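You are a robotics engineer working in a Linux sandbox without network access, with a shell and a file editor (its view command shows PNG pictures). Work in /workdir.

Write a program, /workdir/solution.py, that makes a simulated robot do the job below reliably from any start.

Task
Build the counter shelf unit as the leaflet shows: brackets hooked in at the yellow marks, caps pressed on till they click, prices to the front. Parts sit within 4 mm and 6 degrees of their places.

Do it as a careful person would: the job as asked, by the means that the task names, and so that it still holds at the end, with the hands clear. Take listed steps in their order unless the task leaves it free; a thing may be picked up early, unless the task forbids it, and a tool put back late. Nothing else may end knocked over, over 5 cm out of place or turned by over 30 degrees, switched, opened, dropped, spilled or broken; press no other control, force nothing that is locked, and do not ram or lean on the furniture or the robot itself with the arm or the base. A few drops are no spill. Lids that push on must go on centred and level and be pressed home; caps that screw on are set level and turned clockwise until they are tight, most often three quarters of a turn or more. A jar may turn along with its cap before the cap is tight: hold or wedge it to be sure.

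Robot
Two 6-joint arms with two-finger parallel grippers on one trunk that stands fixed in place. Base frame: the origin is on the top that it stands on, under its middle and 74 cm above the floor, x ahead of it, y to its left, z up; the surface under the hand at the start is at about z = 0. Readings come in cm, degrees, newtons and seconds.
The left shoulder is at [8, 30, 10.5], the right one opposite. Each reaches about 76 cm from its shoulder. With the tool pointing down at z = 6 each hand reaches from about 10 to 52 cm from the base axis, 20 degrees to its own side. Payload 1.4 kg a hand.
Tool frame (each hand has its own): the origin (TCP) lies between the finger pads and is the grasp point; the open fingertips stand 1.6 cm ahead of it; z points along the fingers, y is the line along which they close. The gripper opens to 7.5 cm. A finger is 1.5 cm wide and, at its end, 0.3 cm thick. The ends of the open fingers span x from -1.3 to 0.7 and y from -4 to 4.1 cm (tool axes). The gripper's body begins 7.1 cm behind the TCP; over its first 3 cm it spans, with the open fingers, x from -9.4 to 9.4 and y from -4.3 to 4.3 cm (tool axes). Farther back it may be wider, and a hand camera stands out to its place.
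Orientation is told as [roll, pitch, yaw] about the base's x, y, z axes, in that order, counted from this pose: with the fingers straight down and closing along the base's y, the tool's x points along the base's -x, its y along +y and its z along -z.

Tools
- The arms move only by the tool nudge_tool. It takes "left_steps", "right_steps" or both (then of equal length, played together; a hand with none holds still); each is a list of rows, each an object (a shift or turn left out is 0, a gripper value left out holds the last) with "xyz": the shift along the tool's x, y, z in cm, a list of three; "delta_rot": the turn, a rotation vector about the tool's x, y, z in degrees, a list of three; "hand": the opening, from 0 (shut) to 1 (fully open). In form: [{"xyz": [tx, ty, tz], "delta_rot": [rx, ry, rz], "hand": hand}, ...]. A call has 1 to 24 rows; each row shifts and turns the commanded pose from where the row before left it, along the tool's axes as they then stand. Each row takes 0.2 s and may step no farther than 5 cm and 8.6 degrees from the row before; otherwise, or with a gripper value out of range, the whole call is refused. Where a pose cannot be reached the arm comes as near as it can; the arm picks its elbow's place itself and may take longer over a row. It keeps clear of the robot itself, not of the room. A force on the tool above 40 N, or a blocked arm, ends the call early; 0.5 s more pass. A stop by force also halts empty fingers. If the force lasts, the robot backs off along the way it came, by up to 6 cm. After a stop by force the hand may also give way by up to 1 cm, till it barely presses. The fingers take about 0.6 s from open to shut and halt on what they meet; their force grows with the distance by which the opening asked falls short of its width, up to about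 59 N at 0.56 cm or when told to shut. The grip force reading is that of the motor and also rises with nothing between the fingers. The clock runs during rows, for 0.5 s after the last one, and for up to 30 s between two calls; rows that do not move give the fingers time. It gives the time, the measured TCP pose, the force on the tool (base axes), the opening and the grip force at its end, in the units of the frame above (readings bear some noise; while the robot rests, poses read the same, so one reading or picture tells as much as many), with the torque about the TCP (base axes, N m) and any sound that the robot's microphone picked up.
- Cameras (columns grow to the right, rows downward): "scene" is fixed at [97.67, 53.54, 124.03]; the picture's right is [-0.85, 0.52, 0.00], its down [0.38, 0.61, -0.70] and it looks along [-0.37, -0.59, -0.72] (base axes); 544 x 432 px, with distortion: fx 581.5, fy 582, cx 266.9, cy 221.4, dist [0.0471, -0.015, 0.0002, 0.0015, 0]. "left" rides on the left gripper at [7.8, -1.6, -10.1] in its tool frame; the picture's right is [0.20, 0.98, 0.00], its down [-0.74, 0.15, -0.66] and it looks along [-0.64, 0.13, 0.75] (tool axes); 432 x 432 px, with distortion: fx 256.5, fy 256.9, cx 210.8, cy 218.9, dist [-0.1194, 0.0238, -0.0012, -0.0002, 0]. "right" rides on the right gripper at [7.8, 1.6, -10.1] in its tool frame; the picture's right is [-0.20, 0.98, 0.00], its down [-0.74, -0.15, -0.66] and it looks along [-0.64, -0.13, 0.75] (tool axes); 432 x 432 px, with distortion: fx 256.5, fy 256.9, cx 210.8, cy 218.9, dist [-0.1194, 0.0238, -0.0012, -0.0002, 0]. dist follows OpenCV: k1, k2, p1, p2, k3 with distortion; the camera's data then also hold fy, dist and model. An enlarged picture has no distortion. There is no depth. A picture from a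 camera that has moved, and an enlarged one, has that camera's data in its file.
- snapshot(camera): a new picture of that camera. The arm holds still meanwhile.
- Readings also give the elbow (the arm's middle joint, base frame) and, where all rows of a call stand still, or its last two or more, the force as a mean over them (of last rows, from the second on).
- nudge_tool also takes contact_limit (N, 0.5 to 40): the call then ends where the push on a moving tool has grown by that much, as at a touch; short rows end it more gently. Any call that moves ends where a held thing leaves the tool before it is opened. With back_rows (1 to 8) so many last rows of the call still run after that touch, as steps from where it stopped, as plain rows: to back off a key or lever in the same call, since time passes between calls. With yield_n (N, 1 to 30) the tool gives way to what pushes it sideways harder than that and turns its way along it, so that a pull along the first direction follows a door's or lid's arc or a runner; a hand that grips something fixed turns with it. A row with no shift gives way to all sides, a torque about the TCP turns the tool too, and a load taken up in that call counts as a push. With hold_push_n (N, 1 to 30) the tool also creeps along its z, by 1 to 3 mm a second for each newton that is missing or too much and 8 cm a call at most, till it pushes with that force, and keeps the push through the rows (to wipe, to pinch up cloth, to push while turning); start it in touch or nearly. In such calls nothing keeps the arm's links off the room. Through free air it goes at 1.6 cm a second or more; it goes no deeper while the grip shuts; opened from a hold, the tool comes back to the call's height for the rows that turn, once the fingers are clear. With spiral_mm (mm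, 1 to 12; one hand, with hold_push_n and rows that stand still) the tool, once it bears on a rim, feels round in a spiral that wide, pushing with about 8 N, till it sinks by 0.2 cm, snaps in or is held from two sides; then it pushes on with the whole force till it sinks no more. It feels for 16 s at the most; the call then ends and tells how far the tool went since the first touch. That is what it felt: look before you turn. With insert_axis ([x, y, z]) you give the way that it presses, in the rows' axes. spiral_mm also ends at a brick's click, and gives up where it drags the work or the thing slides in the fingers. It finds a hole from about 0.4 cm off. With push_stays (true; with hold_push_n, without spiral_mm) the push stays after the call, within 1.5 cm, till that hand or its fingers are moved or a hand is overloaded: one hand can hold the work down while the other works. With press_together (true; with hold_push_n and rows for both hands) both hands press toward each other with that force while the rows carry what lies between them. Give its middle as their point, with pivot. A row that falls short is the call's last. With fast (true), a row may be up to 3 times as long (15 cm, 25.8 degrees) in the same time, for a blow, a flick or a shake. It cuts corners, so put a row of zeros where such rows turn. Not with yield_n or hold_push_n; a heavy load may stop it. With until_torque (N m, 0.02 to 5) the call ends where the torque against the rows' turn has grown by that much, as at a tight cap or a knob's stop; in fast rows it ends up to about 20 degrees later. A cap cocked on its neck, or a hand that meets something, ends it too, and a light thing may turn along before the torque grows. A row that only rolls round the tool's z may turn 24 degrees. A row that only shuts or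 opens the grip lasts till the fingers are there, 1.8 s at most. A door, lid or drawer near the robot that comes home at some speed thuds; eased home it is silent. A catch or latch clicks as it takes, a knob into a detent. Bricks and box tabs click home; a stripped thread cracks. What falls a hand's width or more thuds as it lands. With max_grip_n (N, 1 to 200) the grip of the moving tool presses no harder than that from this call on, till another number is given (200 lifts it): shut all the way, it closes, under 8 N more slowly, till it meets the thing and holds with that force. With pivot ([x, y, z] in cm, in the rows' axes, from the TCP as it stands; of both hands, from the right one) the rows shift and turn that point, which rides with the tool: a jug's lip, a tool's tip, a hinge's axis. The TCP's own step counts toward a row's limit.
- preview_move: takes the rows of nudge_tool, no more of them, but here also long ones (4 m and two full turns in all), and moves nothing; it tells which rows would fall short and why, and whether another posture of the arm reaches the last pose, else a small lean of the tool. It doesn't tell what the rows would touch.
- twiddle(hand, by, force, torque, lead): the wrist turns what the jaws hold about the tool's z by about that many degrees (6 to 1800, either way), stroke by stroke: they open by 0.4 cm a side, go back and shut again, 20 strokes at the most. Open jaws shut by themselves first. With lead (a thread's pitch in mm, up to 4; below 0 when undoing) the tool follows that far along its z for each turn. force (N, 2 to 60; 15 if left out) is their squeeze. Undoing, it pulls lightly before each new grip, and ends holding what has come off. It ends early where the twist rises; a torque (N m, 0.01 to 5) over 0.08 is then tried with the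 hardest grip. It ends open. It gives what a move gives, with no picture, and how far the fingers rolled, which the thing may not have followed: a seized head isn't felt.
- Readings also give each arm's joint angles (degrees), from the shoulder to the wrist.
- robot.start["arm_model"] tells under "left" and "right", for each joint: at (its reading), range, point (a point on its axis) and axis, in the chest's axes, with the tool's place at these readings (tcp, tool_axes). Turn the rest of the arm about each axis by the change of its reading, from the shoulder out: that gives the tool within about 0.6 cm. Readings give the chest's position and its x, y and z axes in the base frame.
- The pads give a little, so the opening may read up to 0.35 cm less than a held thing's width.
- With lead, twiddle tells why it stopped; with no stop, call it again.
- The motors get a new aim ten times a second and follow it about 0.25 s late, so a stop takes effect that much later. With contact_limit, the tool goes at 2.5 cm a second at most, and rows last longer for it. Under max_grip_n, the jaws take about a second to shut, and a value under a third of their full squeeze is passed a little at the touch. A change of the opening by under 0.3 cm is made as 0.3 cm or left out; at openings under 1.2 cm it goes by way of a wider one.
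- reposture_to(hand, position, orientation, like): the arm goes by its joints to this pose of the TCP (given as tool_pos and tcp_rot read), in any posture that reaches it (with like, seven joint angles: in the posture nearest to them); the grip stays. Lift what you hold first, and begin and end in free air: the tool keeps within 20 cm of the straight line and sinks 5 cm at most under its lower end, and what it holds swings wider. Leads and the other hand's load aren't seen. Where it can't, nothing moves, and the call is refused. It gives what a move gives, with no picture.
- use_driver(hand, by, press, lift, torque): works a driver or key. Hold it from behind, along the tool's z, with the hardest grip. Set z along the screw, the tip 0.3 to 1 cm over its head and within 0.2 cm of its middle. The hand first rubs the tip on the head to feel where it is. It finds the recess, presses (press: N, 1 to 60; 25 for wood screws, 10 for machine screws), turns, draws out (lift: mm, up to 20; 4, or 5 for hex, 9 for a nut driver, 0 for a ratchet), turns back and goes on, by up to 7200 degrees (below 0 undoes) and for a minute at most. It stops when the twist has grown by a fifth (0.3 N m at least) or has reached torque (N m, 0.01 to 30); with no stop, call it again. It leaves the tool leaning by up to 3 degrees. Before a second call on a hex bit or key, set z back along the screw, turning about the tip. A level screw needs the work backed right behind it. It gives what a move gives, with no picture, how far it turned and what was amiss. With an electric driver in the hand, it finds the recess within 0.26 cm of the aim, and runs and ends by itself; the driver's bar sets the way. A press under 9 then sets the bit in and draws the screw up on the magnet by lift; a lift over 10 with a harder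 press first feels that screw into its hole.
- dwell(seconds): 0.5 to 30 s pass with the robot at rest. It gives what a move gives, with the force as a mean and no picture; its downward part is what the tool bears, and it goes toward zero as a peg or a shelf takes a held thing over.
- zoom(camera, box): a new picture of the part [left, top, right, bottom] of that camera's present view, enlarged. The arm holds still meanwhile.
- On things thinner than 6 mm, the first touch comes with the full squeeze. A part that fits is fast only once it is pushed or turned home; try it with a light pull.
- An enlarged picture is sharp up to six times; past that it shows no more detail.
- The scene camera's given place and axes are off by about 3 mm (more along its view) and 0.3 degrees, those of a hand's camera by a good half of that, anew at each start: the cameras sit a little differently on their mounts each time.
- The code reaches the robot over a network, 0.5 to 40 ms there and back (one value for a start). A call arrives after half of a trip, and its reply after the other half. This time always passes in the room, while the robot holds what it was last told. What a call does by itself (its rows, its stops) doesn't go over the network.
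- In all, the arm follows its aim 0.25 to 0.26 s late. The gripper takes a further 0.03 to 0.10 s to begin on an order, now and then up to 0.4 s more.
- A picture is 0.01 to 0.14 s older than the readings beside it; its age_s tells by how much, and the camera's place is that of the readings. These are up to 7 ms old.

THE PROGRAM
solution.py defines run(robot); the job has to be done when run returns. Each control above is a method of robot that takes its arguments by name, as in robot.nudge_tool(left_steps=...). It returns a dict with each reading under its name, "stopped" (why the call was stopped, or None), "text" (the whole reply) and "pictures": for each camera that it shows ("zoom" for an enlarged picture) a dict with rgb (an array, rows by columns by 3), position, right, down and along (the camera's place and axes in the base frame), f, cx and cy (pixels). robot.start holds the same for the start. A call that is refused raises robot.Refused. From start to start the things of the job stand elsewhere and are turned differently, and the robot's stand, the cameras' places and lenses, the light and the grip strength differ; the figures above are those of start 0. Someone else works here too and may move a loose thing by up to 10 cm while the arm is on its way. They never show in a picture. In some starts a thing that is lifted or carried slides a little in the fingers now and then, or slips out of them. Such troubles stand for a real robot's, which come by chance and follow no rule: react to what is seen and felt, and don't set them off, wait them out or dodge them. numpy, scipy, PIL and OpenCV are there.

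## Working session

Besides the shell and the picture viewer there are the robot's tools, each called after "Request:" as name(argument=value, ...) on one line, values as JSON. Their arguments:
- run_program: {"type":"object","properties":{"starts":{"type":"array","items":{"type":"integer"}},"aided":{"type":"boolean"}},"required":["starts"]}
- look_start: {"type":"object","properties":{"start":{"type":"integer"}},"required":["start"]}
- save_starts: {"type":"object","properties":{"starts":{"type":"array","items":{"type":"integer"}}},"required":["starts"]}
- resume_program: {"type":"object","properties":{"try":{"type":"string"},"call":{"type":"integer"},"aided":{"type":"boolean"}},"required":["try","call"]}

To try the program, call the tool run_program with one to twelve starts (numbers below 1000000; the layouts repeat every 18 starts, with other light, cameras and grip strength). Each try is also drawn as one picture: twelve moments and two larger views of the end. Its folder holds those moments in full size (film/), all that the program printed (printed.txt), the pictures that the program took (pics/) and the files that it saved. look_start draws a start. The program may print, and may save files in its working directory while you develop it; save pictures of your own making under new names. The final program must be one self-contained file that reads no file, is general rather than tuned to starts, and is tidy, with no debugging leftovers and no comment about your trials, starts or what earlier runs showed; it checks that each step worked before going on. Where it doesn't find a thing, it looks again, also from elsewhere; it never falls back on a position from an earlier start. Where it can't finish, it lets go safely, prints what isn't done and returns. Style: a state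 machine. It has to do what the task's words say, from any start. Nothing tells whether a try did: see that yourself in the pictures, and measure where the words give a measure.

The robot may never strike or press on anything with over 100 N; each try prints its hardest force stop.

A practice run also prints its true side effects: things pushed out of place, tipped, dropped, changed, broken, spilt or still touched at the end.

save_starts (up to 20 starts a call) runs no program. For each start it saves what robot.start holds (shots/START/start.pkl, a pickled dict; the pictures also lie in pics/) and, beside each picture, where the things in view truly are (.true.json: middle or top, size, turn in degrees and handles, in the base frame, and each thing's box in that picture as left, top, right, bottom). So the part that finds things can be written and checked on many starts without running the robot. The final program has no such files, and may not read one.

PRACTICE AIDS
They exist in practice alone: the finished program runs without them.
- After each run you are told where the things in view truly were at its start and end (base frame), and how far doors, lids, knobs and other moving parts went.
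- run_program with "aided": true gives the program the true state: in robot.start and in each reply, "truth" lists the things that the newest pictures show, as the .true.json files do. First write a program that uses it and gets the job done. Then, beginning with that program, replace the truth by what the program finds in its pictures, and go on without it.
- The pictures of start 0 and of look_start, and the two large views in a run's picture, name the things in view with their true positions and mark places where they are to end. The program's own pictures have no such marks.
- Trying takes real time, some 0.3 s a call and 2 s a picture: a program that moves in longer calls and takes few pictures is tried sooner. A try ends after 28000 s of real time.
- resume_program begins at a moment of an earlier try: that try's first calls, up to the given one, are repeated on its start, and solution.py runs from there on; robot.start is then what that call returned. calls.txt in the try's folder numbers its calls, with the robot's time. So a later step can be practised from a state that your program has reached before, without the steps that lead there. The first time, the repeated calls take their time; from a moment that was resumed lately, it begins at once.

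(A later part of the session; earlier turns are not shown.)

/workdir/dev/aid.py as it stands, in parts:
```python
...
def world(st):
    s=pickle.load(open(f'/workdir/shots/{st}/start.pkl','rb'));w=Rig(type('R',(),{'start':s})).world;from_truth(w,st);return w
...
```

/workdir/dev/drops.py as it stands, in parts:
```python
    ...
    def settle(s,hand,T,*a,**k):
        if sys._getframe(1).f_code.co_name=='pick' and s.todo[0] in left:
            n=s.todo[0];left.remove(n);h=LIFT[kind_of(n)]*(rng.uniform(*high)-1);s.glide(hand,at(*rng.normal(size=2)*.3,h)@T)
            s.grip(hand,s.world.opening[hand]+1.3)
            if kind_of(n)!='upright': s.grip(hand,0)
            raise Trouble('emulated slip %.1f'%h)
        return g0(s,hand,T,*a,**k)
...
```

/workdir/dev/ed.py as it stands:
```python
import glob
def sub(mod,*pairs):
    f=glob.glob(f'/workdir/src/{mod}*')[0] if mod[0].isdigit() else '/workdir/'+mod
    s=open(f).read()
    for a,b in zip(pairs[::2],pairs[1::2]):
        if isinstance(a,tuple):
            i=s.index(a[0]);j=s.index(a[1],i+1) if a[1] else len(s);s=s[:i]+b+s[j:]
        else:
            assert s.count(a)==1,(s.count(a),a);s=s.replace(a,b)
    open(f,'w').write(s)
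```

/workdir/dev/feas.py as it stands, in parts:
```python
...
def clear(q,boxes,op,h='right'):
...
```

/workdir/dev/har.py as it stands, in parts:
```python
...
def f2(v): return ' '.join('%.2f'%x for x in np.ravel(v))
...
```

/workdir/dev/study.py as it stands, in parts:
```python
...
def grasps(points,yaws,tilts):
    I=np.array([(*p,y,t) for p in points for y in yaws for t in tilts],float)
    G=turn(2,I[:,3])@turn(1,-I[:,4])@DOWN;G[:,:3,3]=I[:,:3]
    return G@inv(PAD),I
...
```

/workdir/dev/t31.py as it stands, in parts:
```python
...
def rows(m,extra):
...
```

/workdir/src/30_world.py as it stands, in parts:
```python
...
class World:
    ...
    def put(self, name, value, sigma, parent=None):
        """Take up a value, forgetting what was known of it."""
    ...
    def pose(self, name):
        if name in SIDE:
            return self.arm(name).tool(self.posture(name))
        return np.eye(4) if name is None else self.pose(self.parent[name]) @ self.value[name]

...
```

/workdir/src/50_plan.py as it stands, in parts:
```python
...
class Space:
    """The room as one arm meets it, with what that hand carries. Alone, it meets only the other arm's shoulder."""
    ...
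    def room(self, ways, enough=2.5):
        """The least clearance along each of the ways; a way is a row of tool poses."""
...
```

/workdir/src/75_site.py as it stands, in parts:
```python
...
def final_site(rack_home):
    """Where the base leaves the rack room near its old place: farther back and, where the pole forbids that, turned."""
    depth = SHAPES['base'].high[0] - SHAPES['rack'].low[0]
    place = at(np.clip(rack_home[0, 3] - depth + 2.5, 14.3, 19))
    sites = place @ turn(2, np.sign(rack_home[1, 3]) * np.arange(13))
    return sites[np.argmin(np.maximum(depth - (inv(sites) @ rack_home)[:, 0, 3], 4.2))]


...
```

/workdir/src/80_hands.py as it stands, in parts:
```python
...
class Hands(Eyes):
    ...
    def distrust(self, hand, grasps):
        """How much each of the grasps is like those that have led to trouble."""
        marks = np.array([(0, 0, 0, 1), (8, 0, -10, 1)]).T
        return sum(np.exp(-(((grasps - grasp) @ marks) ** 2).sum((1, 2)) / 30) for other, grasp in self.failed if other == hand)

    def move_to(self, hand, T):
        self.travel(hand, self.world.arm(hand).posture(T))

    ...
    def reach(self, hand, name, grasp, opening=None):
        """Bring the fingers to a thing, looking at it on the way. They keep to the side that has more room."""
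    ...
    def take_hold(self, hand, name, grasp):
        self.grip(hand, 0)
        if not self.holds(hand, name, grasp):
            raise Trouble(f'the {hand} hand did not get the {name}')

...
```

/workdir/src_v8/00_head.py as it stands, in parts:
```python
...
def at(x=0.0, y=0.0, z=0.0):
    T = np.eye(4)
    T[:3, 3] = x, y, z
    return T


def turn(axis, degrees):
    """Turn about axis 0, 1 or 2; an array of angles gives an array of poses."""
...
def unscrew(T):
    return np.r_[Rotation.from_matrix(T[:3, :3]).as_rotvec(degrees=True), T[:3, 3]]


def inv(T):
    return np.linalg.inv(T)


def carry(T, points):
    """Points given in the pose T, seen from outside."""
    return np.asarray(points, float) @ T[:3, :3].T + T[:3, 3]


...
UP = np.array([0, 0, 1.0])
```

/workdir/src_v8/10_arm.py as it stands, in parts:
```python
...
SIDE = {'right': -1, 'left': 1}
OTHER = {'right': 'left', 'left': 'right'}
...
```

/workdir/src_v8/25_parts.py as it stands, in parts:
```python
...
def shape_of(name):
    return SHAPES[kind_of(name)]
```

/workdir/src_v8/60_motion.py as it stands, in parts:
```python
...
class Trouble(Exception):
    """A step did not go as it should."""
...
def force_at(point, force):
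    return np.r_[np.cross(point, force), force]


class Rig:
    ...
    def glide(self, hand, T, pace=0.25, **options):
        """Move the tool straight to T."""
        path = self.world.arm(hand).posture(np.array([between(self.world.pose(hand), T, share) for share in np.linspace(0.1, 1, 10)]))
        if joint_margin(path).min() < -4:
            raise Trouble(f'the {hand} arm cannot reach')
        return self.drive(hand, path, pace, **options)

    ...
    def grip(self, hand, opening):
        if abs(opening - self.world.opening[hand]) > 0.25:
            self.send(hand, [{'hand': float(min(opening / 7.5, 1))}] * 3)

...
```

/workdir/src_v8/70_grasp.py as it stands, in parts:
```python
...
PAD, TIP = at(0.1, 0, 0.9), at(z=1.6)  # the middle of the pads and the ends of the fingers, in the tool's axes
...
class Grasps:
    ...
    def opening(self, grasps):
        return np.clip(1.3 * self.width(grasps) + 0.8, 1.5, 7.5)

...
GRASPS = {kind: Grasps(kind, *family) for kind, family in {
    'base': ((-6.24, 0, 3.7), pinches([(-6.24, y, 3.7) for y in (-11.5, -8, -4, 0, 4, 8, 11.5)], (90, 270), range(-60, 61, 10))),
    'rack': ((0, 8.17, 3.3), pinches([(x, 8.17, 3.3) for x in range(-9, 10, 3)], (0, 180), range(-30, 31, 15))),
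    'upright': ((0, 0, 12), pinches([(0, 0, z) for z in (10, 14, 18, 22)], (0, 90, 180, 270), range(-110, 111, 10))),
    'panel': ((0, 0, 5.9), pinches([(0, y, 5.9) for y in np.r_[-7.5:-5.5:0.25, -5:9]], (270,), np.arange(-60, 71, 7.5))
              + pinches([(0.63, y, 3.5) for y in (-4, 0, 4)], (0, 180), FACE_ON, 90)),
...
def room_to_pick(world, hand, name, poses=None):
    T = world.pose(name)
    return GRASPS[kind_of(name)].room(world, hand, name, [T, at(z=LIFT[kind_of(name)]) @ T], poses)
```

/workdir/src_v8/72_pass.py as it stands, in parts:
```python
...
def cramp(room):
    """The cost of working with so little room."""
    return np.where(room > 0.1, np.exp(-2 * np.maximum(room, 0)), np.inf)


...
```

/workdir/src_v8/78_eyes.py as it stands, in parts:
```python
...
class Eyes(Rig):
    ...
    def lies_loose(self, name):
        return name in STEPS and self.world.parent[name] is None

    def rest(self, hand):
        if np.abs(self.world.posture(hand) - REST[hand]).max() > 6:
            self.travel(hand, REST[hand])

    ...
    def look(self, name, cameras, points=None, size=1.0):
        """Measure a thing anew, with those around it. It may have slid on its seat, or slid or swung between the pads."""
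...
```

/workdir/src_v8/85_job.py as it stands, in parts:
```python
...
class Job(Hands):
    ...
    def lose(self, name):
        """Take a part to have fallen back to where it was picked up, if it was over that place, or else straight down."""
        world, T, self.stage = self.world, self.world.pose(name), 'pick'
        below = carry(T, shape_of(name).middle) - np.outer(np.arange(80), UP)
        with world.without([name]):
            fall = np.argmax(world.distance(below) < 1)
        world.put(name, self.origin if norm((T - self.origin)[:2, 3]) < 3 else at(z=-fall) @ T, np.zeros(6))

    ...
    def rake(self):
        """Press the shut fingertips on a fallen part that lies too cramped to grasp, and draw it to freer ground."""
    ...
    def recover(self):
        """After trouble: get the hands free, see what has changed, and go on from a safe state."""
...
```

View /workdir/tmp/m.png

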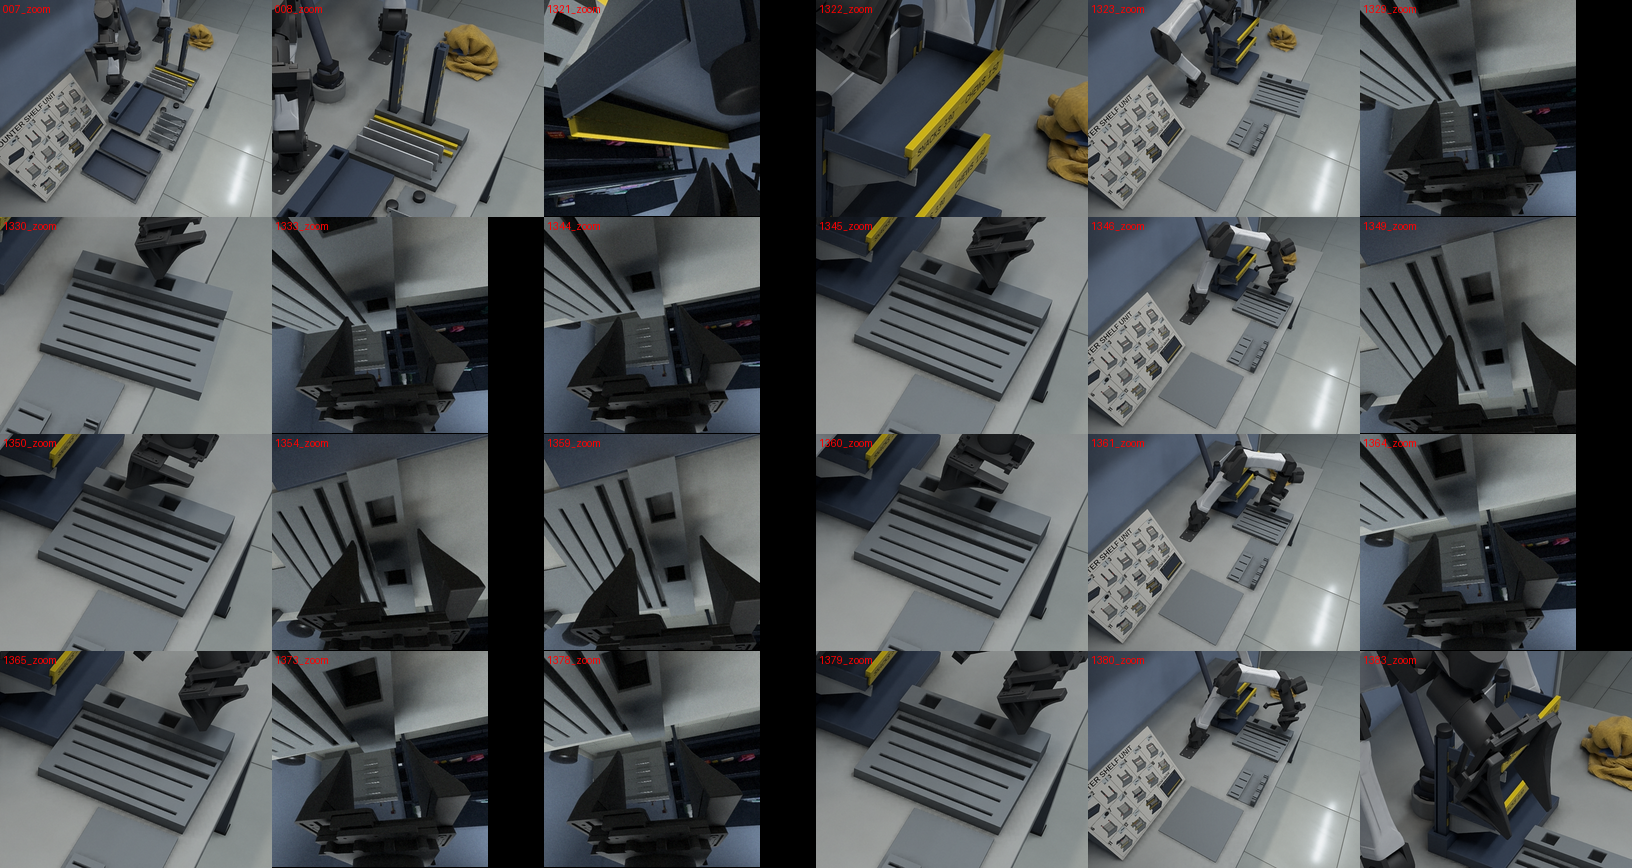

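```bash
cd /workdir && cat > /tmp/e.py <<'EOF'
import sys
sys.path.insert(0,'/workdir/dev')
from ed import sub
sub('85', "MOST_VISITS = 9  #", "MOST_VISITS = 16  #")
sub('85', """        self.spots = []  # where""", """        self.fumbles = 0  # tries in a row to pick a part up from where it lies
        self.spots = []  # where""")
sub('85', """        picks = {(other, hand): cramp(""", """        if self.fumbles >= 2 and self.lies_loose(name):
            return self.rake
        self.fumbles += 1
        picks = {(other, hand): cramp(""")
sub('85', """        self.reach(hand, name, grasp)
        self.take_hold(hand, name, grasp)
        self.origin""", """        self.reach(hand, name, grasp)
        if self.lies_loose(name) and self.outlook.grasps.face_on[k]:
            self.touch_down(hand)
        self.take_hold(hand, name, grasp)
        self.origin""")
sub('85', """            raise Trouble(f'the {name} does not come free')
""", """            raise Trouble(f'the {name} does not come free')
        self.fumbles = 0
""")
sub('85', """        world, name = self.world, self.todo[0]
        hand, touch, shift""", """        world, name, self.fumbles = self.world, self.todo[0], 0
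        hand, touch, shift""")
sub('70', """        levers = (self.rows[:, :3] - best)""", """        self.face_on = self.rows[:, 3] != 0
        levers = (self.rows[:, :3] - best)""")
sub('80', """    def holds(self, hand, name, grasp):""", """    def touch_down(self, hand):
        \"\"\"Set the open fingertips on the ground, so that they cannot pass over a flat part.\"\"\"
        T = self.world.pose(hand)
        self.glide(hand, T, 0.02, shake=1.0, push=force_at((T @ TIP)[:3, 3], -3 * UP))

    def holds(self, hand, name, grasp):""")
EOF
python /tmp/e.py
cat >> dev/drops.py <<'EOF'
def flats(job,reps=7):
    w=job.world;n='bracket 1';G=GRASPS['bracket'];job.todo[:]=[n];fum=0;rng=np.random.default_rng(int(1e4*abs(w.pose('rack')[0,3])))
    for rep in range(reps):
        try:
            c,h,k=min((c.min(),h,c.argmin()) for h in SIDE for c in [cramp(room_to_pick(w,h,n)[0])+G.flaw+.15*job.distrust(h,G.poses)+rng.uniform(0,.1,len(G.flaw))])
            if np.isinf(c) or fum>=2:
                fum=0;print('Rake',c);job.rake();raise Trouble('raked')
            fum+=1;g=G.poses[k];job.rest(OTHER[h]);job.reach(h,n,g)
            e0=unscrew(inv(w.pose(n)@g)@w.pose(h))
            if job.lies_loose(n) and G.face_on[k]: job.touch_down(h)
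            e1=unscrew(inv(w.pose(n)@g)@w.pose(h))
            print('Try',job.robot.n,h,G.rows[k],'lean %.0f'%np.degrees(np.arccos(abs(w.pose(n)[2,1]))),'before',f2(e0[3:]),'after',f2(e1[3:]),e1[:3].round())
            try: job.take_hold(h,n,g)
            finally: print('Open',w.opening[h])
            job.origin=w.pose(n);w.put(n,inv(g),np.zeros(6),h);L=at(z=4)@w.pose(h);job.glide(h,L,.15,shake=1.);job.settle(h,L,within=.5)
            job.look(n,[h,'scene']);print('Got',unscrew(w.value[n]@g).round(1),w.opening[h]);fum=0;job.failed.clear();job.tried=[]
            if rep==reps-1: break
            M=shape_of(n).middle;S=[]
            for _ in range(400):
                R=turn(2,rng.choice([0,180])+rng.uniform(-30,30))@turn(0,rng.uniform(0,360))@at(*-M)
                if abs(R[2,1])>.4: S.append(w.pose('rack')@at(rng.uniform(-14,-3),-10.5-rng.uniform(1.5,4),2.6-carry(R,shape_of(n).corners)[:,2].min())@R@inv(w.value[n]))
            S=np.array(S);k=(Space(w,h).room(S[:,None],1)+rng.uniform(0,.2,len(S))).argmax()
            job.move_to(h,S[k]);job.settle(h,S[k],within=.5);job.grip(h,7.5);job.lose(n);job.glide(h,at(z=3)@w.pose(h)@at(z=-3))
        except (Trouble,ValueError) as t: print('Trouble',t);job.failed+=job.tried;job.tried=[]
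        job.stage='pick'
        try:
            if job.recover().__name__!='pick': print('Lost');break
        except Trouble as t: print('Trouble',t)
def scen(job):
    if job.rack_home[0,3]>30.3: flats(job)
    else: print('Base',xyy(job.world.pose('base')),'site',xyy(final_site(job.rack_home)))
EOF
./build; cat dev/lib.py | head -20; ./sol "stop=lambda job,s: s=='pick' or (s=='move_base' and job.rack_home[0,3]>30.3),last=scen,fits=False,mute=('settle','slide','let_go')" "from drops import *"
```

```text
2243 solution.py
import os
os.environ.setdefault('OMP_NUM_THREADS','1');os.environ.setdefault('OPENBLAS_NUM_THREADS','1')
import glob,json,pickle,time
for _f in sorted(glob.glob('/workdir/src/*.py')):
    exec(compile(open(_f).read(),_f,'exec'))
    if _f.endswith('20_shape.py') and not os.path.exists('/workdir/src/25_parts.py'): exec(compile(open('/workdir/dev/cad.py').read(),'/workdir/dev/cad.py','exec'))
from PIL import Image
np.set_printoptions(precision=2,suppress=True,linewidth=170)
def campose(p): return axes_pose(p['position'],p['right'],p['down'],p['along'])
def load(run,n):
    f=glob.glob(f'/workdir/runs/{run}*/pics/{n:03d}_*.png')[0] if isinstance(n,int) else glob.glob(f'/workdir/runs/{run}*/pics/{n}.png')[0]
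    p=json.load(open(f[:-3]+'json'));p['rgb']=np.array(Image.open(f).convert('RGB'));return p
def overlay(w,v,names=None,s=1.5,gamma=0.7,balls=False,spacing=4):
    im=cv2.resize((255*(v.rgb/255.)**gamma).astype(np.uint8),None,fx=s,fy=s,interpolation=cv2.INTER_CUBIC)
    o=Outline(w,v,names or w.things(),spacing)
    if len(o.points):
        pl,we=v.steps_across(o.pixels,o.normals,4);ok=(we*np.exp(-.5*(pl/o.blur[:,None])**2)).max(1)>0.15
        for p,k in zip(o.pixels,ok): cv2.circle(im,tuple(((p+.5)*s*16-8).astype(int).tolist()),12,(0,255,0) if k else (255,0,0),-1,cv2.LINE_AA,4)
    if balls:
        for h in w.joints:
```

Request:
run_program(starts=[1088,1070,1095,1094,1087,1093], aided=true)

```text
start 1088: the program ran to its end; ended at 392 s after 276 calls; force stops 0; side effects: su base is still touched; picture: runs/076_start1088/film.png
truly, at the start (base frame, cm): shelf unit base middle [22.8, -36.5, 2.6], turned 90.0 degrees; slotted upright middle [31.5, -2.4, 13.9], turned 89.0 degrees; slotted upright middle [21.5, -2.1, 13.9], turned 89.0 degrees; back panel middle [29.1, -19.4, 3.9], turned 179.0 degrees; back panel middle [29.1, -16.1, 3.9], turned 179.0 degrees; back panel middle [29.2, -12.8, 3.9], turned 179.0 degrees; shelf bracket middle [40.9, -48.2, 3.5], turned 90.0 degrees; shelf bracket middle [40.9, -44.0, 3.5], turned 90.0 degrees; small shelf middle [31.3, -71.7, 2.3], turned 180.0 degrees; shelf bracket middle [40.9, -39.8, 3.5], turned 90.0 degrees; shelf bracket middle [40.9, -35.6, 3.5], turned 90.0 degrees; small shelf middle [31.4, -59.3, 2.3], turned 180.0 degrees; price rail middle [29.4, -6.3, 1.7], turned 179.0 degrees; post cap middle [34.4, -31.1, 1.3], turned -73.0 degrees; post cap middle [38.9,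 -25.5, 1.3], turned 90.0 degrees; yellow t-shirt middle [29.2, 35.6, 3.2], its own corners (two of the hem, then the upper outer ends) [[37.1, 36.0, 0.1], [29.9, 35.2, 0.1], [24.3, 45.4, 0.1], [34.7, 27.9, 0.1]], the middle of its top edge [20.8, 37.9, 0.5], 20% lying open
truly, at the end (base frame, cm): shelf unit base middle [13.6, 0.3, 2.6], turned 84.0 degrees; slotted upright middle [46.0, -1.9, 13.9], turned 93.0 degrees; slotted upright middle [36.0, -2.5, 13.9], turned 93.0 degrees; back panel middle [45.0, -19.1, 3.9], turned -177.0 degrees; back panel middle [44.8, -15.8, 3.9], turned -177.0 degrees; back panel middle [44.7, -12.5, 3.9], turned -177.0 degrees; shelf bracket middle [40.9, -48.2, 3.5], turned 90.0 degrees; shelf bracket middle [40.9, -44.0, 3.5], turned 90.0 degrees; small shelf middle [31.3, -71.7, 2.3], turned 180.0 degrees; price rail middle [44.5, -9.2, 1.7], turned -177.0 degrees; shelf bracket middle [40.9, -39.8, 3.5], turned 90.0 degrees; shelf bracket middle [40.9, -35.6, 3.5], turned 90.0 degrees; small shelf middle [31.4, -59.3, 2.3], turned 180.0 degrees; price rail middle [44.3, -6.0, 1.7], turned -177.0 degrees; post cap middle [34.4, -31.1, 1.3], turned -73.0 degrees; post cap middle [38.9, -25.5, 1.3], turned 90.0 degrees

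start 1070: the program ran to its end; ended at 350 s after 257 calls; force stops 0; side effects: su base is still touched; picture: runs/076_start1070/film.png
truly, at the start (base frame, cm): shelf unit base middle [22.8, -36.5, 2.6], turned 90.0 degrees; slotted upright middle [31.5, -2.4, 13.9], turned 89.0 degrees; slotted upright middle [21.5, -2.1, 13.9], turned 89.0 degrees; back panel middle [29.1, -19.4, 3.9], turned 179.0 degrees; back panel middle [29.1, -16.1, 3.9], turned 179.0 degrees; back panel middle [29.2, -12.8, 3.9], turned 179.0 degrees; shelf bracket middle [40.9, -48.2, 3.5], turned 90.0 degrees; shelf bracket middle [40.9, -44.0, 3.5], turned 90.0 degrees; small shelf middle [31.3, -71.7, 2.3], turned 180.0 degrees; price rail middle [29.3, -9.5, 1.7], turned 179.0 degrees; shelf bracket middle [40.9, -39.8, 3.5], turned 90.0 degrees; shelf bracket middle [40.9, -35.6, 3.5], turned 90.0 degrees; small shelf middle [31.4, -59.3, 2.3], turned 180.0 degrees; price rail middle [29.4, -6.3, 1.7], turned 179.0 degrees; post cap middle [34.4, -31.1, 1.3], turned -73.0 degrees; post cap middle [38.9, -25.5, 1.3], turned 90.0 degrees
truly, at the end (base frame, cm): shelf unit base middle [13.6, -0.3, 2.6], turned 82.0 degrees; slotted upright middle [48.8, -1.8, 13.9], turned 94.0 degrees; slotted upright middle [38.8, -2.5, 13.9], turned 94.0 degrees; back panel middle [47.9, -19.0, 3.9], turned -176.0 degrees; back panel middle [47.6, -15.8, 3.9], turned -176.0 degrees; back panel middle [47.4, -12.5, 3.9], turned -176.0 degrees; shelf bracket middle [40.9, -48.2, 3.5], turned 90.0 degrees; shelf bracket middle [40.9, -44.0, 3.5], turned 90.0 degrees; small shelf middle [31.3, -71.7, 2.3], turned 180.0 degrees; price rail middle [47.2, -9.2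, 1.7], turned -176.0 degrees; shelf bracket middle [40.9, -39.8, 3.5], turned 90.0 degrees; shelf bracket middle [40.9, -35.6, 3.5], turned 90.0 degrees; small shelf middle [31.4, -59.3, 2.3], turned 180.0 degrees; price rail middle [47.0, -6.0, 1.7], turned -176.0 degrees; post cap middle [34.4, -31.1, 1.3], turned -73.0 degrees; post cap middle [38.9, -25.5, 1.3], turned 90.0 degrees

start 1095: the program ran to its end; ended at 283 s after 135 calls; force stops 0; side effects: none; picture: runs/076_start1095/film.png
truly, at the start (base frame, cm): shelf unit base middle [27.8, -26.5, 2.6], turned 90.0 degrees; slotted upright middle [38.5, 8.2, 13.9], turned 90.0 degrees; slotted upright middle [28.5, 8.2, 13.9], turned 90.0 degrees; back panel middle [36.5, -8.9, 3.9], turned 180.0 degrees; back panel middle [36.5, -5.6, 3.9], turned 180.0 degrees; back panel middle [36.5, -2.3, 3.9], turned 180.0 degrees; shelf bracket middle [45.9, -38.2, 3.5], turned 90.0 degrees; shelf bracket middle [45.9, -34.0, 3.5], turned 90.0 degrees; small shelf middle [36.5, -61.7, 2.3], turned 180.0 degrees; price rail middle [36.5, 1.0, 1.7], turned -180.0 degrees; shelf bracket middle [45.9, -29.8, 3.5], turned 90.0 degrees; shelf bracket middle [45.9, -25.6, 3.5], turned 90.0 degrees; small shelf middle [36.5, -49.3, 2.3], turned -180.0 degrees; price rail middle [36.5, 4.2, 1.7], turned -180.0 degrees; post cap middle [43.9, -21.1, 1.3], turned 61.0 degrees; post cap middle [43.9, -15.5, 1.3], turned 90.0 degrees
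truly, at the end (base frame, cm): shelf unit base middle [27.8, -26.5, 2.6], turned 90.0 degrees; slotted upright middle [48.3, 8.8, 13.9], turned 93.0 degrees; slotted upright middle [38.3, 8.3, 13.9], turned 93.0 degrees; back panel middle [47.2, -8.4, 3.9], turned -177.0 degrees; back panel middle [47.0, -5.1, 3.9], turned -177.0 degrees; back panel middle [46.8, -1.8, 3.9], turned -177.0 degrees; shelf bracket middle [46.0, -38.2, 3.5], turned 90.0 degrees; shelf bracket middle [46.0, -34.0, 3.5], turned 90.0 degrees; small shelf middle [36.5, -61.7, 2.3], turned 180.0 degrees; price rail middle [46.7, 1.5, 1.7], turned -177.0 degrees; shelf bracket middle [46.0, -29.8, 3.5], turned 90.0 degrees; shelf bracket middle [34.1, -11.6, 1.3], turned 89.0 degrees; small shelf middle [36.5, -49.3, 2.3], turned -180.0 degrees; price rail middle [46.5, 4.7, 1.7], turned -177.0 degrees; post cap middle [43.9, -21.1, 1.3], turned 61.0 degrees; post cap middle [43.9, -15.5, 1.3], turned 90.0 degrees

start 1094: the program ran to its end; ended at 283 s after 130 calls; force stops 0; side effects: none; picture: runs/076_start1094/film.png
truly, at the start (base frame, cm): shelf unit base middle [27.8, -21.5, 2.6], turned 90.0 degrees; slotted upright middle [38.5, 13.2, 13.9], turned 90.0 degrees; slotted upright middle [28.5, 13.2, 13.9], turned 90.0 degrees; back panel middle [36.5, -3.9, 3.9], turned 180.0 degrees; back panel middle [36.5, -0.6, 3.9], turned 180.0 degrees; back panel middle [36.5, 2.7, 3.9], turned 180.0 degrees; shelf bracket middle [45.9, -33.2, 3.5], turned 90.0 degrees; shelf bracket middle [45.9, -29.0, 3.5], turned 90.0 degrees; small shelf middle [36.5, -56.7, 2.3], turned 180.0 degrees; price rail middle [36.5, 6.0, 1.7], turned -180.0 degrees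; shelf bracket middle [45.9, -24.8, 3.5], turned 90.0 degrees; shelf bracket middle [45.9, -20.6, 3.5], turned 90.0 degrees; small shelf middle [36.5, -44.3, 2.3], turned -180.0 degrees; price rail middle [36.5, 9.2, 1.7], turned -180.0 degrees; post cap middle [47.9, -15.0, 1.3], turned 90.0 degrees; post cap middle [43.5, -12.2, 1.3], turned -95.0 degrees
truly, at the end (base frame, cm): shelf unit base middle [27.8, -21.5, 2.6], turned 90.0 degrees; slotted upright middle [48.1, 13.6, 13.9], turned 93.0 degrees; slotted upright middle [38.1, 13.2, 13.9], turned 93.0 degrees; back panel middle [46.9, -3.5, 3.9], turned -177.0 degrees; back panel middle [46.8, -0.2, 3.9], turned -177.0 degrees; back panel middle [46.6, 3.1, 3.9], turned -177.0 degrees; shelf bracket middle [46.0, -33.1, 3.5], turned 90.0 degrees; shelf bracket middle [46.0, -28.9, 3.5], turned 90.0 degrees; small shelf middle [36.5, -56.7, 2.3], turned 180.0 degrees; price rail middle [46.5, 6.3, 1.7], turned -177.0 degrees; shelf bracket middle [46.0, -24.7, 3.5], turned 90.0 degrees; shelf bracket middle [43.6, -7.2, 0.5], turned 90.0 degrees; small shelf middle [36.5, -44.3, 2.3], turned -180.0 degrees; price rail middle [46.3, 9.5, 1.7], turned -177.0 degrees; post cap middle [47.9, -14.9, 1.3], turned 90.0 degrees; post cap middle [43.5, -12.2, 1.3], turned -95.0 degrees

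start 1087: the program ran to its end; ended at 586 s after 259 calls; force stops 0; side effects: none; picture: runs/076_start1087/film.png
truly, at the start (base frame, cm): shelf unit base middle [27.8, -31.5, 2.6], turned 90.0 degrees; slotted upright middle [36.1, 3.4, 13.9], turned 92.0 degrees; slotted upright middle [26.1, 3.1, 13.9], turned 92.0 degrees; back panel middle [34.5, -13.8, 3.9], turned -178.0 degrees; back panel middle [34.5, -10.5, 3.9], turned -178.0 degrees; back panel middle [34.4, -7.2, 3.9], turned -178.0 degrees; shelf bracket middle [45.0, -43.2, 3.5], turned 87.0 degrees; shelf bracket middle [45.2, -39.0, 3.5], turned 87.0 degrees; small shelf middle [36.5, -66.7, 2.3], turned 180.0 degrees; price rail middle [34.3, -3.9, 1.7], turned -178.0 degrees; shelf bracket middle [45.4, -34.8, 3.5], turned 87.0 degrees; shelf bracket middle [45.6, -30.6, 3.5], turned 87.0 degrees; small shelf middle [36.5, -54.3, 2.3], turned -180.0 degrees; price rail middle [34.2, -0.7, 1.7], turned -178.0 degrees; post cap middle [47.8, -25.1, 1.3], turned 87.0 degrees; post cap middle [44.0, -20.4, 1.3], turned 87.0 degrees
truly, at the end (base frame, cm): shelf unit base middle [27.8, -31.5, 2.6], turned 90.0 degrees; slotted upright middle [47.2, 4.2, 13.9], turned 95.0 degrees; slotted upright middle [37.2, 3.3, 13.9], turned 95.0 degrees; back panel middle [46.6, -13.1, 3.9], turned -175.0 degrees; back panel middle [46.3, -9.8, 3.9], turned -175.0 degrees; back panel middle [46.0, -6.5, 3.9], turned -175.0 degrees; shelf bracket middle [45.0, -43.2, 3.5], turned 87.0 degrees; shelf bracket middle [45.2, -39.0, 3.5], turned 87.0 degrees; small shelf middle [36.5, -66.7, 2.3], turned 180.0 degrees; price rail middle [45.8, -3.2, 1.7], turned -175.0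 degrees; shelf bracket middle [45.4, -34.8, 3.5], turned 87.0 degrees; shelf bracket middle [42.4, -16.8, 0.5], turned 87.0 degrees; small shelf middle [36.5, -54.3, 2.3], turned -180.0 degrees; price rail middle [45.5, 0.0, 1.7], turned -175.0 degrees; post cap middle [47.8, -25.1, 1.3], turned 87.0 degrees; post cap middle [43.7, -24.5, 1.3], turned 87.0 degrees

start 1093: the program ran to its end; ended at 459 s after 218 calls; force stops 0; side effects: none; picture: runs/076_start1093/film.png
truly, at the start (base frame, cm): shelf unit base middle [27.8, -36.5, 2.6], turned 90.0 degrees; slotted upright middle [38.3, -2.2, 13.9], turned 90.0 degrees; slotted upright middle [28.3, -2.2, 13.9], turned 90.0 degrees; back panel middle [36.4, -19.3, 3.9], turned -180.0 degrees; back panel middle [36.4, -16.0, 3.9], turned -180.0 degrees; back panel middle [36.4, -12.7, 3.9], turned -180.0 degrees; shelf bracket middle [45.9, -48.2, 3.5], turned 90.0 degrees; shelf bracket middle [45.9, -44.0, 3.5], turned 90.0 degrees; small shelf middle [36.5, -71.7, 2.3], turned 180.0 degrees; price rail middle [36.3, -9.4, 1.7], turned -180.0 degrees; shelf bracket middle [45.9, -39.8, 3.5], turned 90.0 degrees; shelf bracket middle [45.9, -35.6, 3.5], turned 90.0 degrees; small shelf middle [36.5, -59.3, 2.3], turned -180.0 degrees; price rail middle [36.3, -6.2, 1.7], turned -180.0 degrees; post cap middle [48.3, -30.8, 1.3], turned 168.0 degrees; post cap middle [43.9, -25.5, 1.3], turned 90.0 degrees
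truly, at the end (base frame, cm): shelf unit base middle [27.8, -36.5, 2.6], turned 90.0 degrees; slotted upright middle [48.2, -1.2, 13.9], turned 94.0 degrees; slotted upright middle [38.2, -1.9, 13.9], turned 94.0 degrees; back panel middle [47.4, -18.0, 3.9], turned -176.0 degrees; back panel middle [47.1, -14.9, 3.9], turned -176.0 degrees; back panel middle [46.9, -11.6, 3.9], turned -176.0 degrees; shelf bracket middle [46.0, -48.0, 3.5], turned 90.0 degrees; shelf bracket middle [46.0, -43.8, 3.5], turned 90.0 degrees; small shelf middle [36.5, -71.7, 2.3], turned 180.0 degrees; price rail middle [46.7, -8.5, 1.7], turned -176.0 degrees; shelf bracket middle [46.0, -39.7, 3.5], turned 90.0 degrees; shelf bracket middle [43.8, -21.8, 1.6], turned 94.0 degrees; small shelf middle [36.5, -59.3, 2.3], turned -180.0 degrees; price rail middle [46.5, -5.3, 1.7], turned -176.0 degrees; post cap middle [48.3, -30.6, 1.3], turned 168.0 degrees; post cap middle [44.9, -30.2, 1.3], turned 99.0 degrees
```

```bash
cd /workdir; for s in 1095 1094 1087 1093; do echo "## $s"; grep -E "^(Try|Open|Got|Trouble|Rake|Lost|Find|Truth|FAILED)" runs/076_start$s/log.txt | cut -c1-170; done; for s in 1088 1070; do echo "## $s"; sed -n '/back_up/,$p' runs/076_start$s/log.txt | grep -v "gl .* reach" | cut -c1-120 | awk '/ gl /{n++; if(n%4>1) next} {print}' | head -50; done
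```

```text
## 1095
Truth 75 cap 1 in None off by [-0.2  0.6 -1. ] at [43.9, -15.5, 1.3] tilt 0
Try 106 right [ 4.   0.  -0.8  0.   0.  10. ] lean 90 before 0.01 -0.04 -0.15 after 0.01 -0.04 -0.15 [ 0. -0. -0.]
Open 0.24
Got [ 0.  -0.1  0.1  0.   0.   0.2] 0.24
Truth 119 bracket 1 in None off by [ 0.  -1.2  1.7] at [34.1, -11.6, 1.3] tilt 46
Find 135 bracket 1 False 66 84 79 81 92 91 72 85 61 84 88 [ 34.1 -12.8   3. ] tilt 44
Lost
## 1094
Try 102 right [ 6.5  0.  -2.   0.   0.  30. ] lean 90 before 0.04 0.14 0.02 after 0.04 0.14 0.02 [ 0. -0.  0.]
Open 0.27
Got [ 0.1  0.  -0.  -0.   0.   0. ] 0.27
Truth 113 bracket 1 in None off by [ 0.3 -1.2  0.6] at [43.6, -7.2, 0.5] tilt 79
Find 130 bracket 1 False 46 83 75 76 87 82 68 89 96 73 84 [43.9 -8.4  1.1] tilt 32
Lost
## 1087
Try 101 right [ 4.   0.  -0.8  0.   0.  10. ] lean 90 before 0.05 0.00 -0.15 after 0.05 0.00 -0.15 [ 0.  0. -0.]
Open 0.25
Trouble the right arm stopped: stopped in row 8 (right hand): the held thing left the tool; the commanded pose is now the measured one
Find 111 bracket 1 True 94 [ 45.7 -30.6   3.5] tilt 0
Try 123 right [ 6.   0.  -0.8  0.   0.  50. ] lean 90 before -0.15 -0.04 -0.08 after -0.15 -0.04 -0.08 [-0. -0.  0.]
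Open 0.25
Got [ 0.1  0.7  0.1  0.2 -0.   0.1] 0.25
Truth 136 bracket 1 in None off by [ 0.9 -1.1  1.6] at [42.5, -17.4, 0.7] tilt 90
Find 144 bracket 1 True 27 98 97 98 98 79 99 69 97 69 71 [ 42.7 -17.2   0.7] tilt 89
Rake inf
Trouble no hand can get at the bracket 1
Find 151 bracket 1 True 95 [ 42.7 -17.2   0.7] tilt 90
Rake inf
Truth 156 cap 1 in None off by [ 1.1  3.  -0. ] at [43.3, -23.9, 1.3] tilt 0
Trouble raked
Find 175 bracket 1 True 92 [ 45.3 -19.6   0.7] tilt 92
Try 189 right [ 10.7    0.63  -0.47  90.   180.   200.  ] lean 1 before 0.02 0.04 -0.09 after 0.06 0.14 -0.05 [ 0.  0. -0.]
Open 2.1
Got [ 0.4 -0.7 -0.4  0.   0.   0.1] 2.1
Find 204 bracket 1 True 57 96 95 95 96 62 61 76 95 56 65 [ 42.2 -18.3   1.7] tilt 95
Try 212 right [  1.     0.63  -2.6   90.   180.   220.  ] lean 10 before 0.09 0.11 -0.18 after 0.82 0.17 -0.14 [-1.  1.  1.]
Open 5.1
Got [ 1.2 -1.6  0.6 -0.9  0.   0.2] 5.1
Truth 223 bracket 1 in None off by [-0.2 -1.5  1.3] at [42.4, -16.8, 0.5] tilt 82
Find 235 bracket 1 True 69 96 69 97 73 75 92 87 71 84 97 [ 62.9 -32.3   3.2] tilt 168
Truth 235 bracket 2 in tray off by [  3.1 -17.9   3. ] at [42.4, -16.8, 0.5] tilt 82
Rake inf
Trouble the bracket 1 is not where it was thought to be
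Find 259 bracket 1 False 57 69 75 75 71 72 60 71 54 61 70 [ 62.9 -32.3   3.2] tilt 168
Lost
## 1093
Truth 73 cap 2 in None off by [-0.5 -0.5 -0.9] at [43.9, -25.5, 1.3] tilt 0
Try 101 right [ 6.5  0.  -2.   0.   0.  10. ] lean 90 before 0.05 -0.01 0.01 after 0.05 -0.01 0.01 [-0. -0. -0.]
Open 0.26
Got [ 0.   0.1  0.2  0.   0.  -0. ] 0.26
Truth 115 bracket 1 in None off by [ 1.4 -0.5 -0.6] at [43.1, -24.7, 2.3] tilt 90
Find 119 bracket 1 True 28 97 97 71 51 55 48 48 53 61 96 [ 43.1 -24.7   2.3] tilt 91
Try 133 right [10.7  -0.63 -0.47 90.    0.   20.  ] lean 2 before -0.00 -0.08 -0.15 after 0.58 -0.28 0.28 [ 0.  2. -0.]
Open 2.11
Got [-0.7 -0.8  1.8 -0.7 -0.  -0.1] 2.11
Truth 152 bracket 1 in None off by [-1.  -1.4  0.3] at [43.9, -23.3, 1.9] tilt 107
Find 156 bracket 1 True 31 96 97 70 82 96 98 96 68 81 58 [ 44.  -23.3   1.9] tilt 108
Rake inf
Trouble raked
Truth 175 bracket 1 in None off by [ 1.1 -2.9  1.1] at [43.9, -24.3, 0.7] tilt 90
Truth 175 cap 1 in None off by [ 3.4 -0.5 -0.1] at [44.9, -30.4, 1.3] tilt 0
Find 179 bracket 1 True 31 93 54 78 48 61 63 95 49 48 59 [ 43.9 -24.3   0.6] tilt 90
Try 188 right [10.7  -0.63 -0.47 90.    0.    0.  ] lean 1 before -0.08 0.00 0.01 after -0.04 0.02 0.10 [ 0.  0. -0.]
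Open 2.11
Truth 193 cap 2 in None off by [-0.9  3.3 -0.9] at [44.9, -30.2, 1.3] tilt 0
Got [-0.5  0.   1.8  0.1 -0.  -0. ] 2.11
Trouble the right arm cannot reach
Truth 201 bracket 1 in None off by [ 0.1 -2.5 -1. ] at [43.8, -21.8, 1.6] tilt 70
Find 218 bracket 1 False 41 66 96 68 60 67 60 66 81 62 93 [ 43.9 -24.3   0.6] tilt 90
Lost
## 1088
== 141 back_up ['upright 1'] t218 cpu36
  reach right base [ -6.24 -11.5    3.7    0.    90.    20.  ] [ 32.   8. 119.  43. -19. -57.]
  grip 142 right 0.0 36.3
  see 146 base 95/98 moved -0.06 0.17 -0.01 -0.01 0.00 -0.04
  see 150 base 98/96 moved -0.02 -0.28 0.17 -0.05 -0.04 0.01
  reach left base [ -6.24  11.5    3.7    0.   270.    10.  ] [-37.  17. 108.  53.   9.  55.]
  grip 152 left 0.0 36.0
  see 156 base 94/99 moved 0.22 -0.03 -0.48 0.05 0.14 -0.04
  see 162 base 94/97 moved -0.15 -0.09 -0.03 -0.02 -0.03 0.01
   gl 164 back_up r err 0.08 -0.17 -0.33 | -0.35 0.31 0.41 F [ 9. -1. -2.] [-8.  0.  0.]
   gl 167 back_up l err 0.70 0.34 0.01 | 0.61 -1.33 -0.58 F [10.  2.  1.] [-8.  0.  0.]
   gl 168 back_up r err 0.59 -0.20 -0.11 | -0.41 -0.92 -0.17 F [10. -2.  1.] [-10.   0.   0.]
   gl 171 back_up l err 0.60 0.24 0.35 | 0.43 -1.80 -0.70 F [10.  2.  3.] [-10.6   0.    0. ]
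   gl 172 back_up r err 0.47 -0.11 0.12 | -0.03 -1.05 0.04 F [11. -2.  2.] [-12.4   0.    0. ]
   gl 175 back_up l err 0.48 0.17 0.55 | -0.07 -1.62 -0.53 F [12.  3.  4.] [-13.4   0.    0. ]
   gl 176 back_up r err 0.52 -0.03 0.32 | 0.18 -0.90 0.23 F [13. -4.  5.] [-14.2   0.    0. ]
   gl 179 back_up l err 0.40 0.10 0.67 | 0.22 -1.13 -0.75 F [13.  2.  7.] [-15.4   0.    0. ]
   gl 180 back_up r err 0.49 -0.04 0.39 | 0.00 -0.97 0.39 F [14. -3.  5.] [-16.   0.   0.]
   gl 183 back_up r err 0.68 -0.06 0.42 | -0.21 -1.97 -0.70 F [14. -5.  7.] [-16.   0.   0.]
   gl 184 back_up r err 0.75 -0.05 0.49 | -0.18 -1.72 -0.90 F [16. -3.  6.] [-16.   0.   0.]
   gl 189 relax l err 0.32 -0.30 0.03 | -0.85 -0.70 -0.11 F [ 1.  0. -1.] 
  see 193 base 94/96 moved -0.13 -0.36 5.02 -0.52 0.49 0.05
== 193 back_up ['upright 1'] t286 cpu39
  reach right base [ -6.24 -11.5    3.7    0.    90.    10.  ] [ 49.  -2. 129.  46.  -8. -36.]
  grip 194 right 0.0 39.2
  see 198 base 94/98 moved 0.12 0.09 -0.14 -0.00 0.02 -0.02
  see 200 base 87/94 87/94 87/94 87/95 moved -0.06 0.21 0.12 -0.04 0.06 0.00
  reach left base [ -6.24  11.5    3.7    0.   270.     0.  ] [-51.  13. 115.  57.   1.  47.]
  grip 202 left 0.0 39.5
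  see 206 base 96/98 moved 0.02 -0.37 -0.07 0.03 -0.01 -0.02
  see 208 base 94/97 moved 0.12 0.08 0.22 0.03 0.03 0.01
   gl 210 back_up r err -0.05 -0.40 -0.21 | -0.98 0.34 0.30 F [ 8. -2. -1.] [-8.  0.  0.]
   gl 213 back_up r err 1.11 -0.37 -0.18 | -1.38 -2.53 0.57 F [12. -2. -2.] [-10.   0.   0.]
   gl 214 back_up r err 1.06 -0.41 -0.19 | -1.50 -2.46 0.64 F [13. -1.  1.] [-12.3   0.    0. ]
   gl 217 back_up r err 1.01 -0.41 -0.19 | -1.43 -2.44 0.71 F [17. -3.  0.] [-16.   0.   0.]
   gl 218 back_up r err 1.02 -0.41 -0.18 | -1.53 -2.59 0.80 F [18. -1. -1.] [-16.   0.   0.]
   gl 221 back_up r err 1.02 -0.42 -0.18 | -1.66 -2.72 0.89 F [17. -1.  1.] [-16.   0.   0.]
   gl 222 back_up r err 1.02 -0.42 -0.18 | -1.66 -2.72 0.89 F [16. -1.  0.] [-16.   0.   0.]
   gl 225 relax r err 0.45 0.17 0.05 | 0.23 -1.25 -0.02 F [ 0. -1.  0.] 
   gl 228 relax l err 0.17 -0.11 -0.01 | -0.17 -0.50 0.07 F [0. 0. 0.] 
  see 232 base 95/99 moved -0.04 -0.21 4.69 -0.41 -0.13 0.02
== 232 back_up ['upright 1'] t332 cpu41
  reach right base [ -6.24 -11.5    3.7    0.    90.    10.  ] [ 49.  -2. 129.  46.  -8. -36.]
  grip 233 right 0.0 39.6
  see 237 base 93/97 moved 0.27 0.09 -0.00 -0.02 0.05 0.01
  see 240 base 90/97 moved -0.09 0.03 -0.24 0.04 -0.07 0.00
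  reach left base [ -6.24  11.5    3.7    0.   270.     0.  ] [-51.  13. 114.  57.   1.  48.]
  grip 245 left 0.0 39.6
  see 249 base 97/97 moved -0.05 -0.52 0.17 -0.03 0.12 -0.04
  see 252 base 95/97 moved 0.01 0.06 0.32 0.08 -0.02 0.01
## 1070
== 167 back_up ['upright 1'] t239 cpu34
  reach right base [ -6.24 -11.5    3.7    0.    90.    20.  ] [ 31.   8. 119.  43. -19. -58.]
  grip 168 right 0.0 27.8
  see 172 base 98/95 moved -0.05 -0.21 -0.05 0.02 -0.01 0.04
  see 175 base 98/98 moved -0.15 0.00 -0.05 -0.02 -0.00 -0.02
  reach left base [ -6.24  11.5    3.7    0.   270.    10.  ] [-37.  20. 105.  54.   9.  57.]
  grip 179 left 0.0 35.5
  see 183 base 99/97 moved -0.02 0.06 0.22 0.01 0.04 -0.01
  see 187 base 99/99 moved 0.21 0.31 0.04 -0.01 0.00 -0.01
   gl 189 back_up r err 0.11 -0.11 -0.19 | 0.19 0.16 0.13 F [ 7. -1.  1.] [-8.  0.  0.]
   gl 192 back_up l err 0.84 0.37 0.02 | 0.86 -1.89 -0.53 F [10.  1.  1.] [-8.1  0.   0. ]
   gl 193 back_up r err 0.51 -0.20 0.07 | -0.00 -1.47 0.13 F [ 9. -2.  1.] [-10.   0.   0.]
   gl 196 back_up l err 0.76 0.27 0.25 | 0.37 -1.73 -0.62 F [12.  1.  3.] [-11.3   0.    0. ]
   gl 197 back_up r err 0.45 -0.19 0.25 | 0.10 -1.25 -0.01 F [12. -3.  3.] [-12.2   0.    0. ]
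   gl 200 back_up l err 0.51 0.21 0.52 | 0.56 -1.68 -0.72 F [14.  3.  5.] [-14.   0.   0.]
   gl 201 back_up r err 0.53 -0.11 0.46 | 0.47 -1.55 0.09 F [13. -3.  5.] [-14.3   0.    0. ]
   gl 204 back_up l err 0.46 0.18 0.64 | 0.18 -1.35 -0.76 F [14.  2.  8.] [-16.   0.   0.]
   gl 205 back_up r err 0.58 -0.09 0.58 | 0.09 -1.58 0.44 F [14. -4.  7.] [-16.   0.   0.]
   gl 208 back_up r err 0.95 -0.08 0.65 | -0.30 -2.50 0.30 F [16. -4.  7.] [-16.   0.   0.]
   gl 209 back_up r err 1.03 -0.10 0.65 | -0.11 -2.94 0.35 F [14. -2.  6.] [-16.   0.   0.]
   gl 214 relax l err 0.35 -0.26 0.00 | -0.76 -0.87 -0.11 F [-0.  0. -1.] 
  see 218 base 95/99 moved 0.11 -0.07 6.57 0.28 0.43 -0.03
== 218 back_up ['upright 1'] t305 cpu37
  reach right base [ -6.24 -11.5    3.7    0.    90.    10.  ] [ 47.  -1. 129.  46.  -8. -39.]
  grip 219 right 0.0 39.3
  see 223 base 92/96 moved -0.08 0.10 0.06 0.01 -0.03 0.02
  see 225 base 84/94 84/93 84/94 84/92 moved -0.11 -0.04 0.26 -0.05 0.12 0.01
  reach left base [ -6.24  11.5    3.7    0.   270.    10.  ] [-46.   9. 119.  51.   8.  51.]
  grip 227 left 0.0 39.3
  see 231 base 93/98 moved 0.10 -0.19 -0.31 0.06 -0.12 0.01
  see 233 base 92/99 moved 0.04 0.11 0.10 -0.04 -0.09 0.00
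   gl 235 back_up r err 0.19 -0.24 -0.13 | -0.58 0.05 0.56 F [ 9. -1.  1.] [-8.  0.  0.]
   gl 238 back_up r err 0.75 -0.27 0.02 | -0.94 -1.91 0.67 F [ 9. -2.  2.] [-10.4   0.    0. ]
   gl 239 back_up r err 0.56 -0.36 0.06 | -0.87 -1.50 -0.02 F [11. -3.  2.] [-11.9   0.    0. ]
   gl 242 back_up r err 0.73 -0.40 0.12 | -1.36 -1.97 -0.48 F [14. -2.  1.] [-16.   0.   0.]
   gl 243 back_up r err 0.72 -0.40 0.11 | -1.36 -1.97 -0.48 F [15. -2.  3.] [-16.   0.   0.]
   gl 246 back_up r err 0.71 -0.41 0.11 | -1.20 -2.20 -0.50 F [16. -3.  3.] [-16.   0.   0.]
   gl 247 back_up r err 0.72 -0.40 0.11 | -1.20 -2.29 -0.48 F [15. -3.  2.] [-16.   0.   0.]
   gl 250 relax r err 0.44 0.14 0.06 | 0.19 -1.13 -0.12 F [ 2. -0. -1.] 
   gl 253 relax l err 0.19 -0.22 0.02 | -0.53 -0.46 0.08 F [ 2.  0. -0.] 
  see 257 base 97/97 moved 0.23 -0.05 4.07 -0.67 0.10 -0.01
== 257 back_up ['upright 1'] t350 cpu39
== 257 pick ['upright 1'] t350 cpu39
END ['upright 1', 'upright 2', 'panel 1', 'panel 2', 'panel 3', 'cap 1', 'cap 2', 'bracket 1', 'bracket 2', 'shelf 1', '
Base (13.7 -0.3 -7.9) site (14.3 0.0 -12.0)
```

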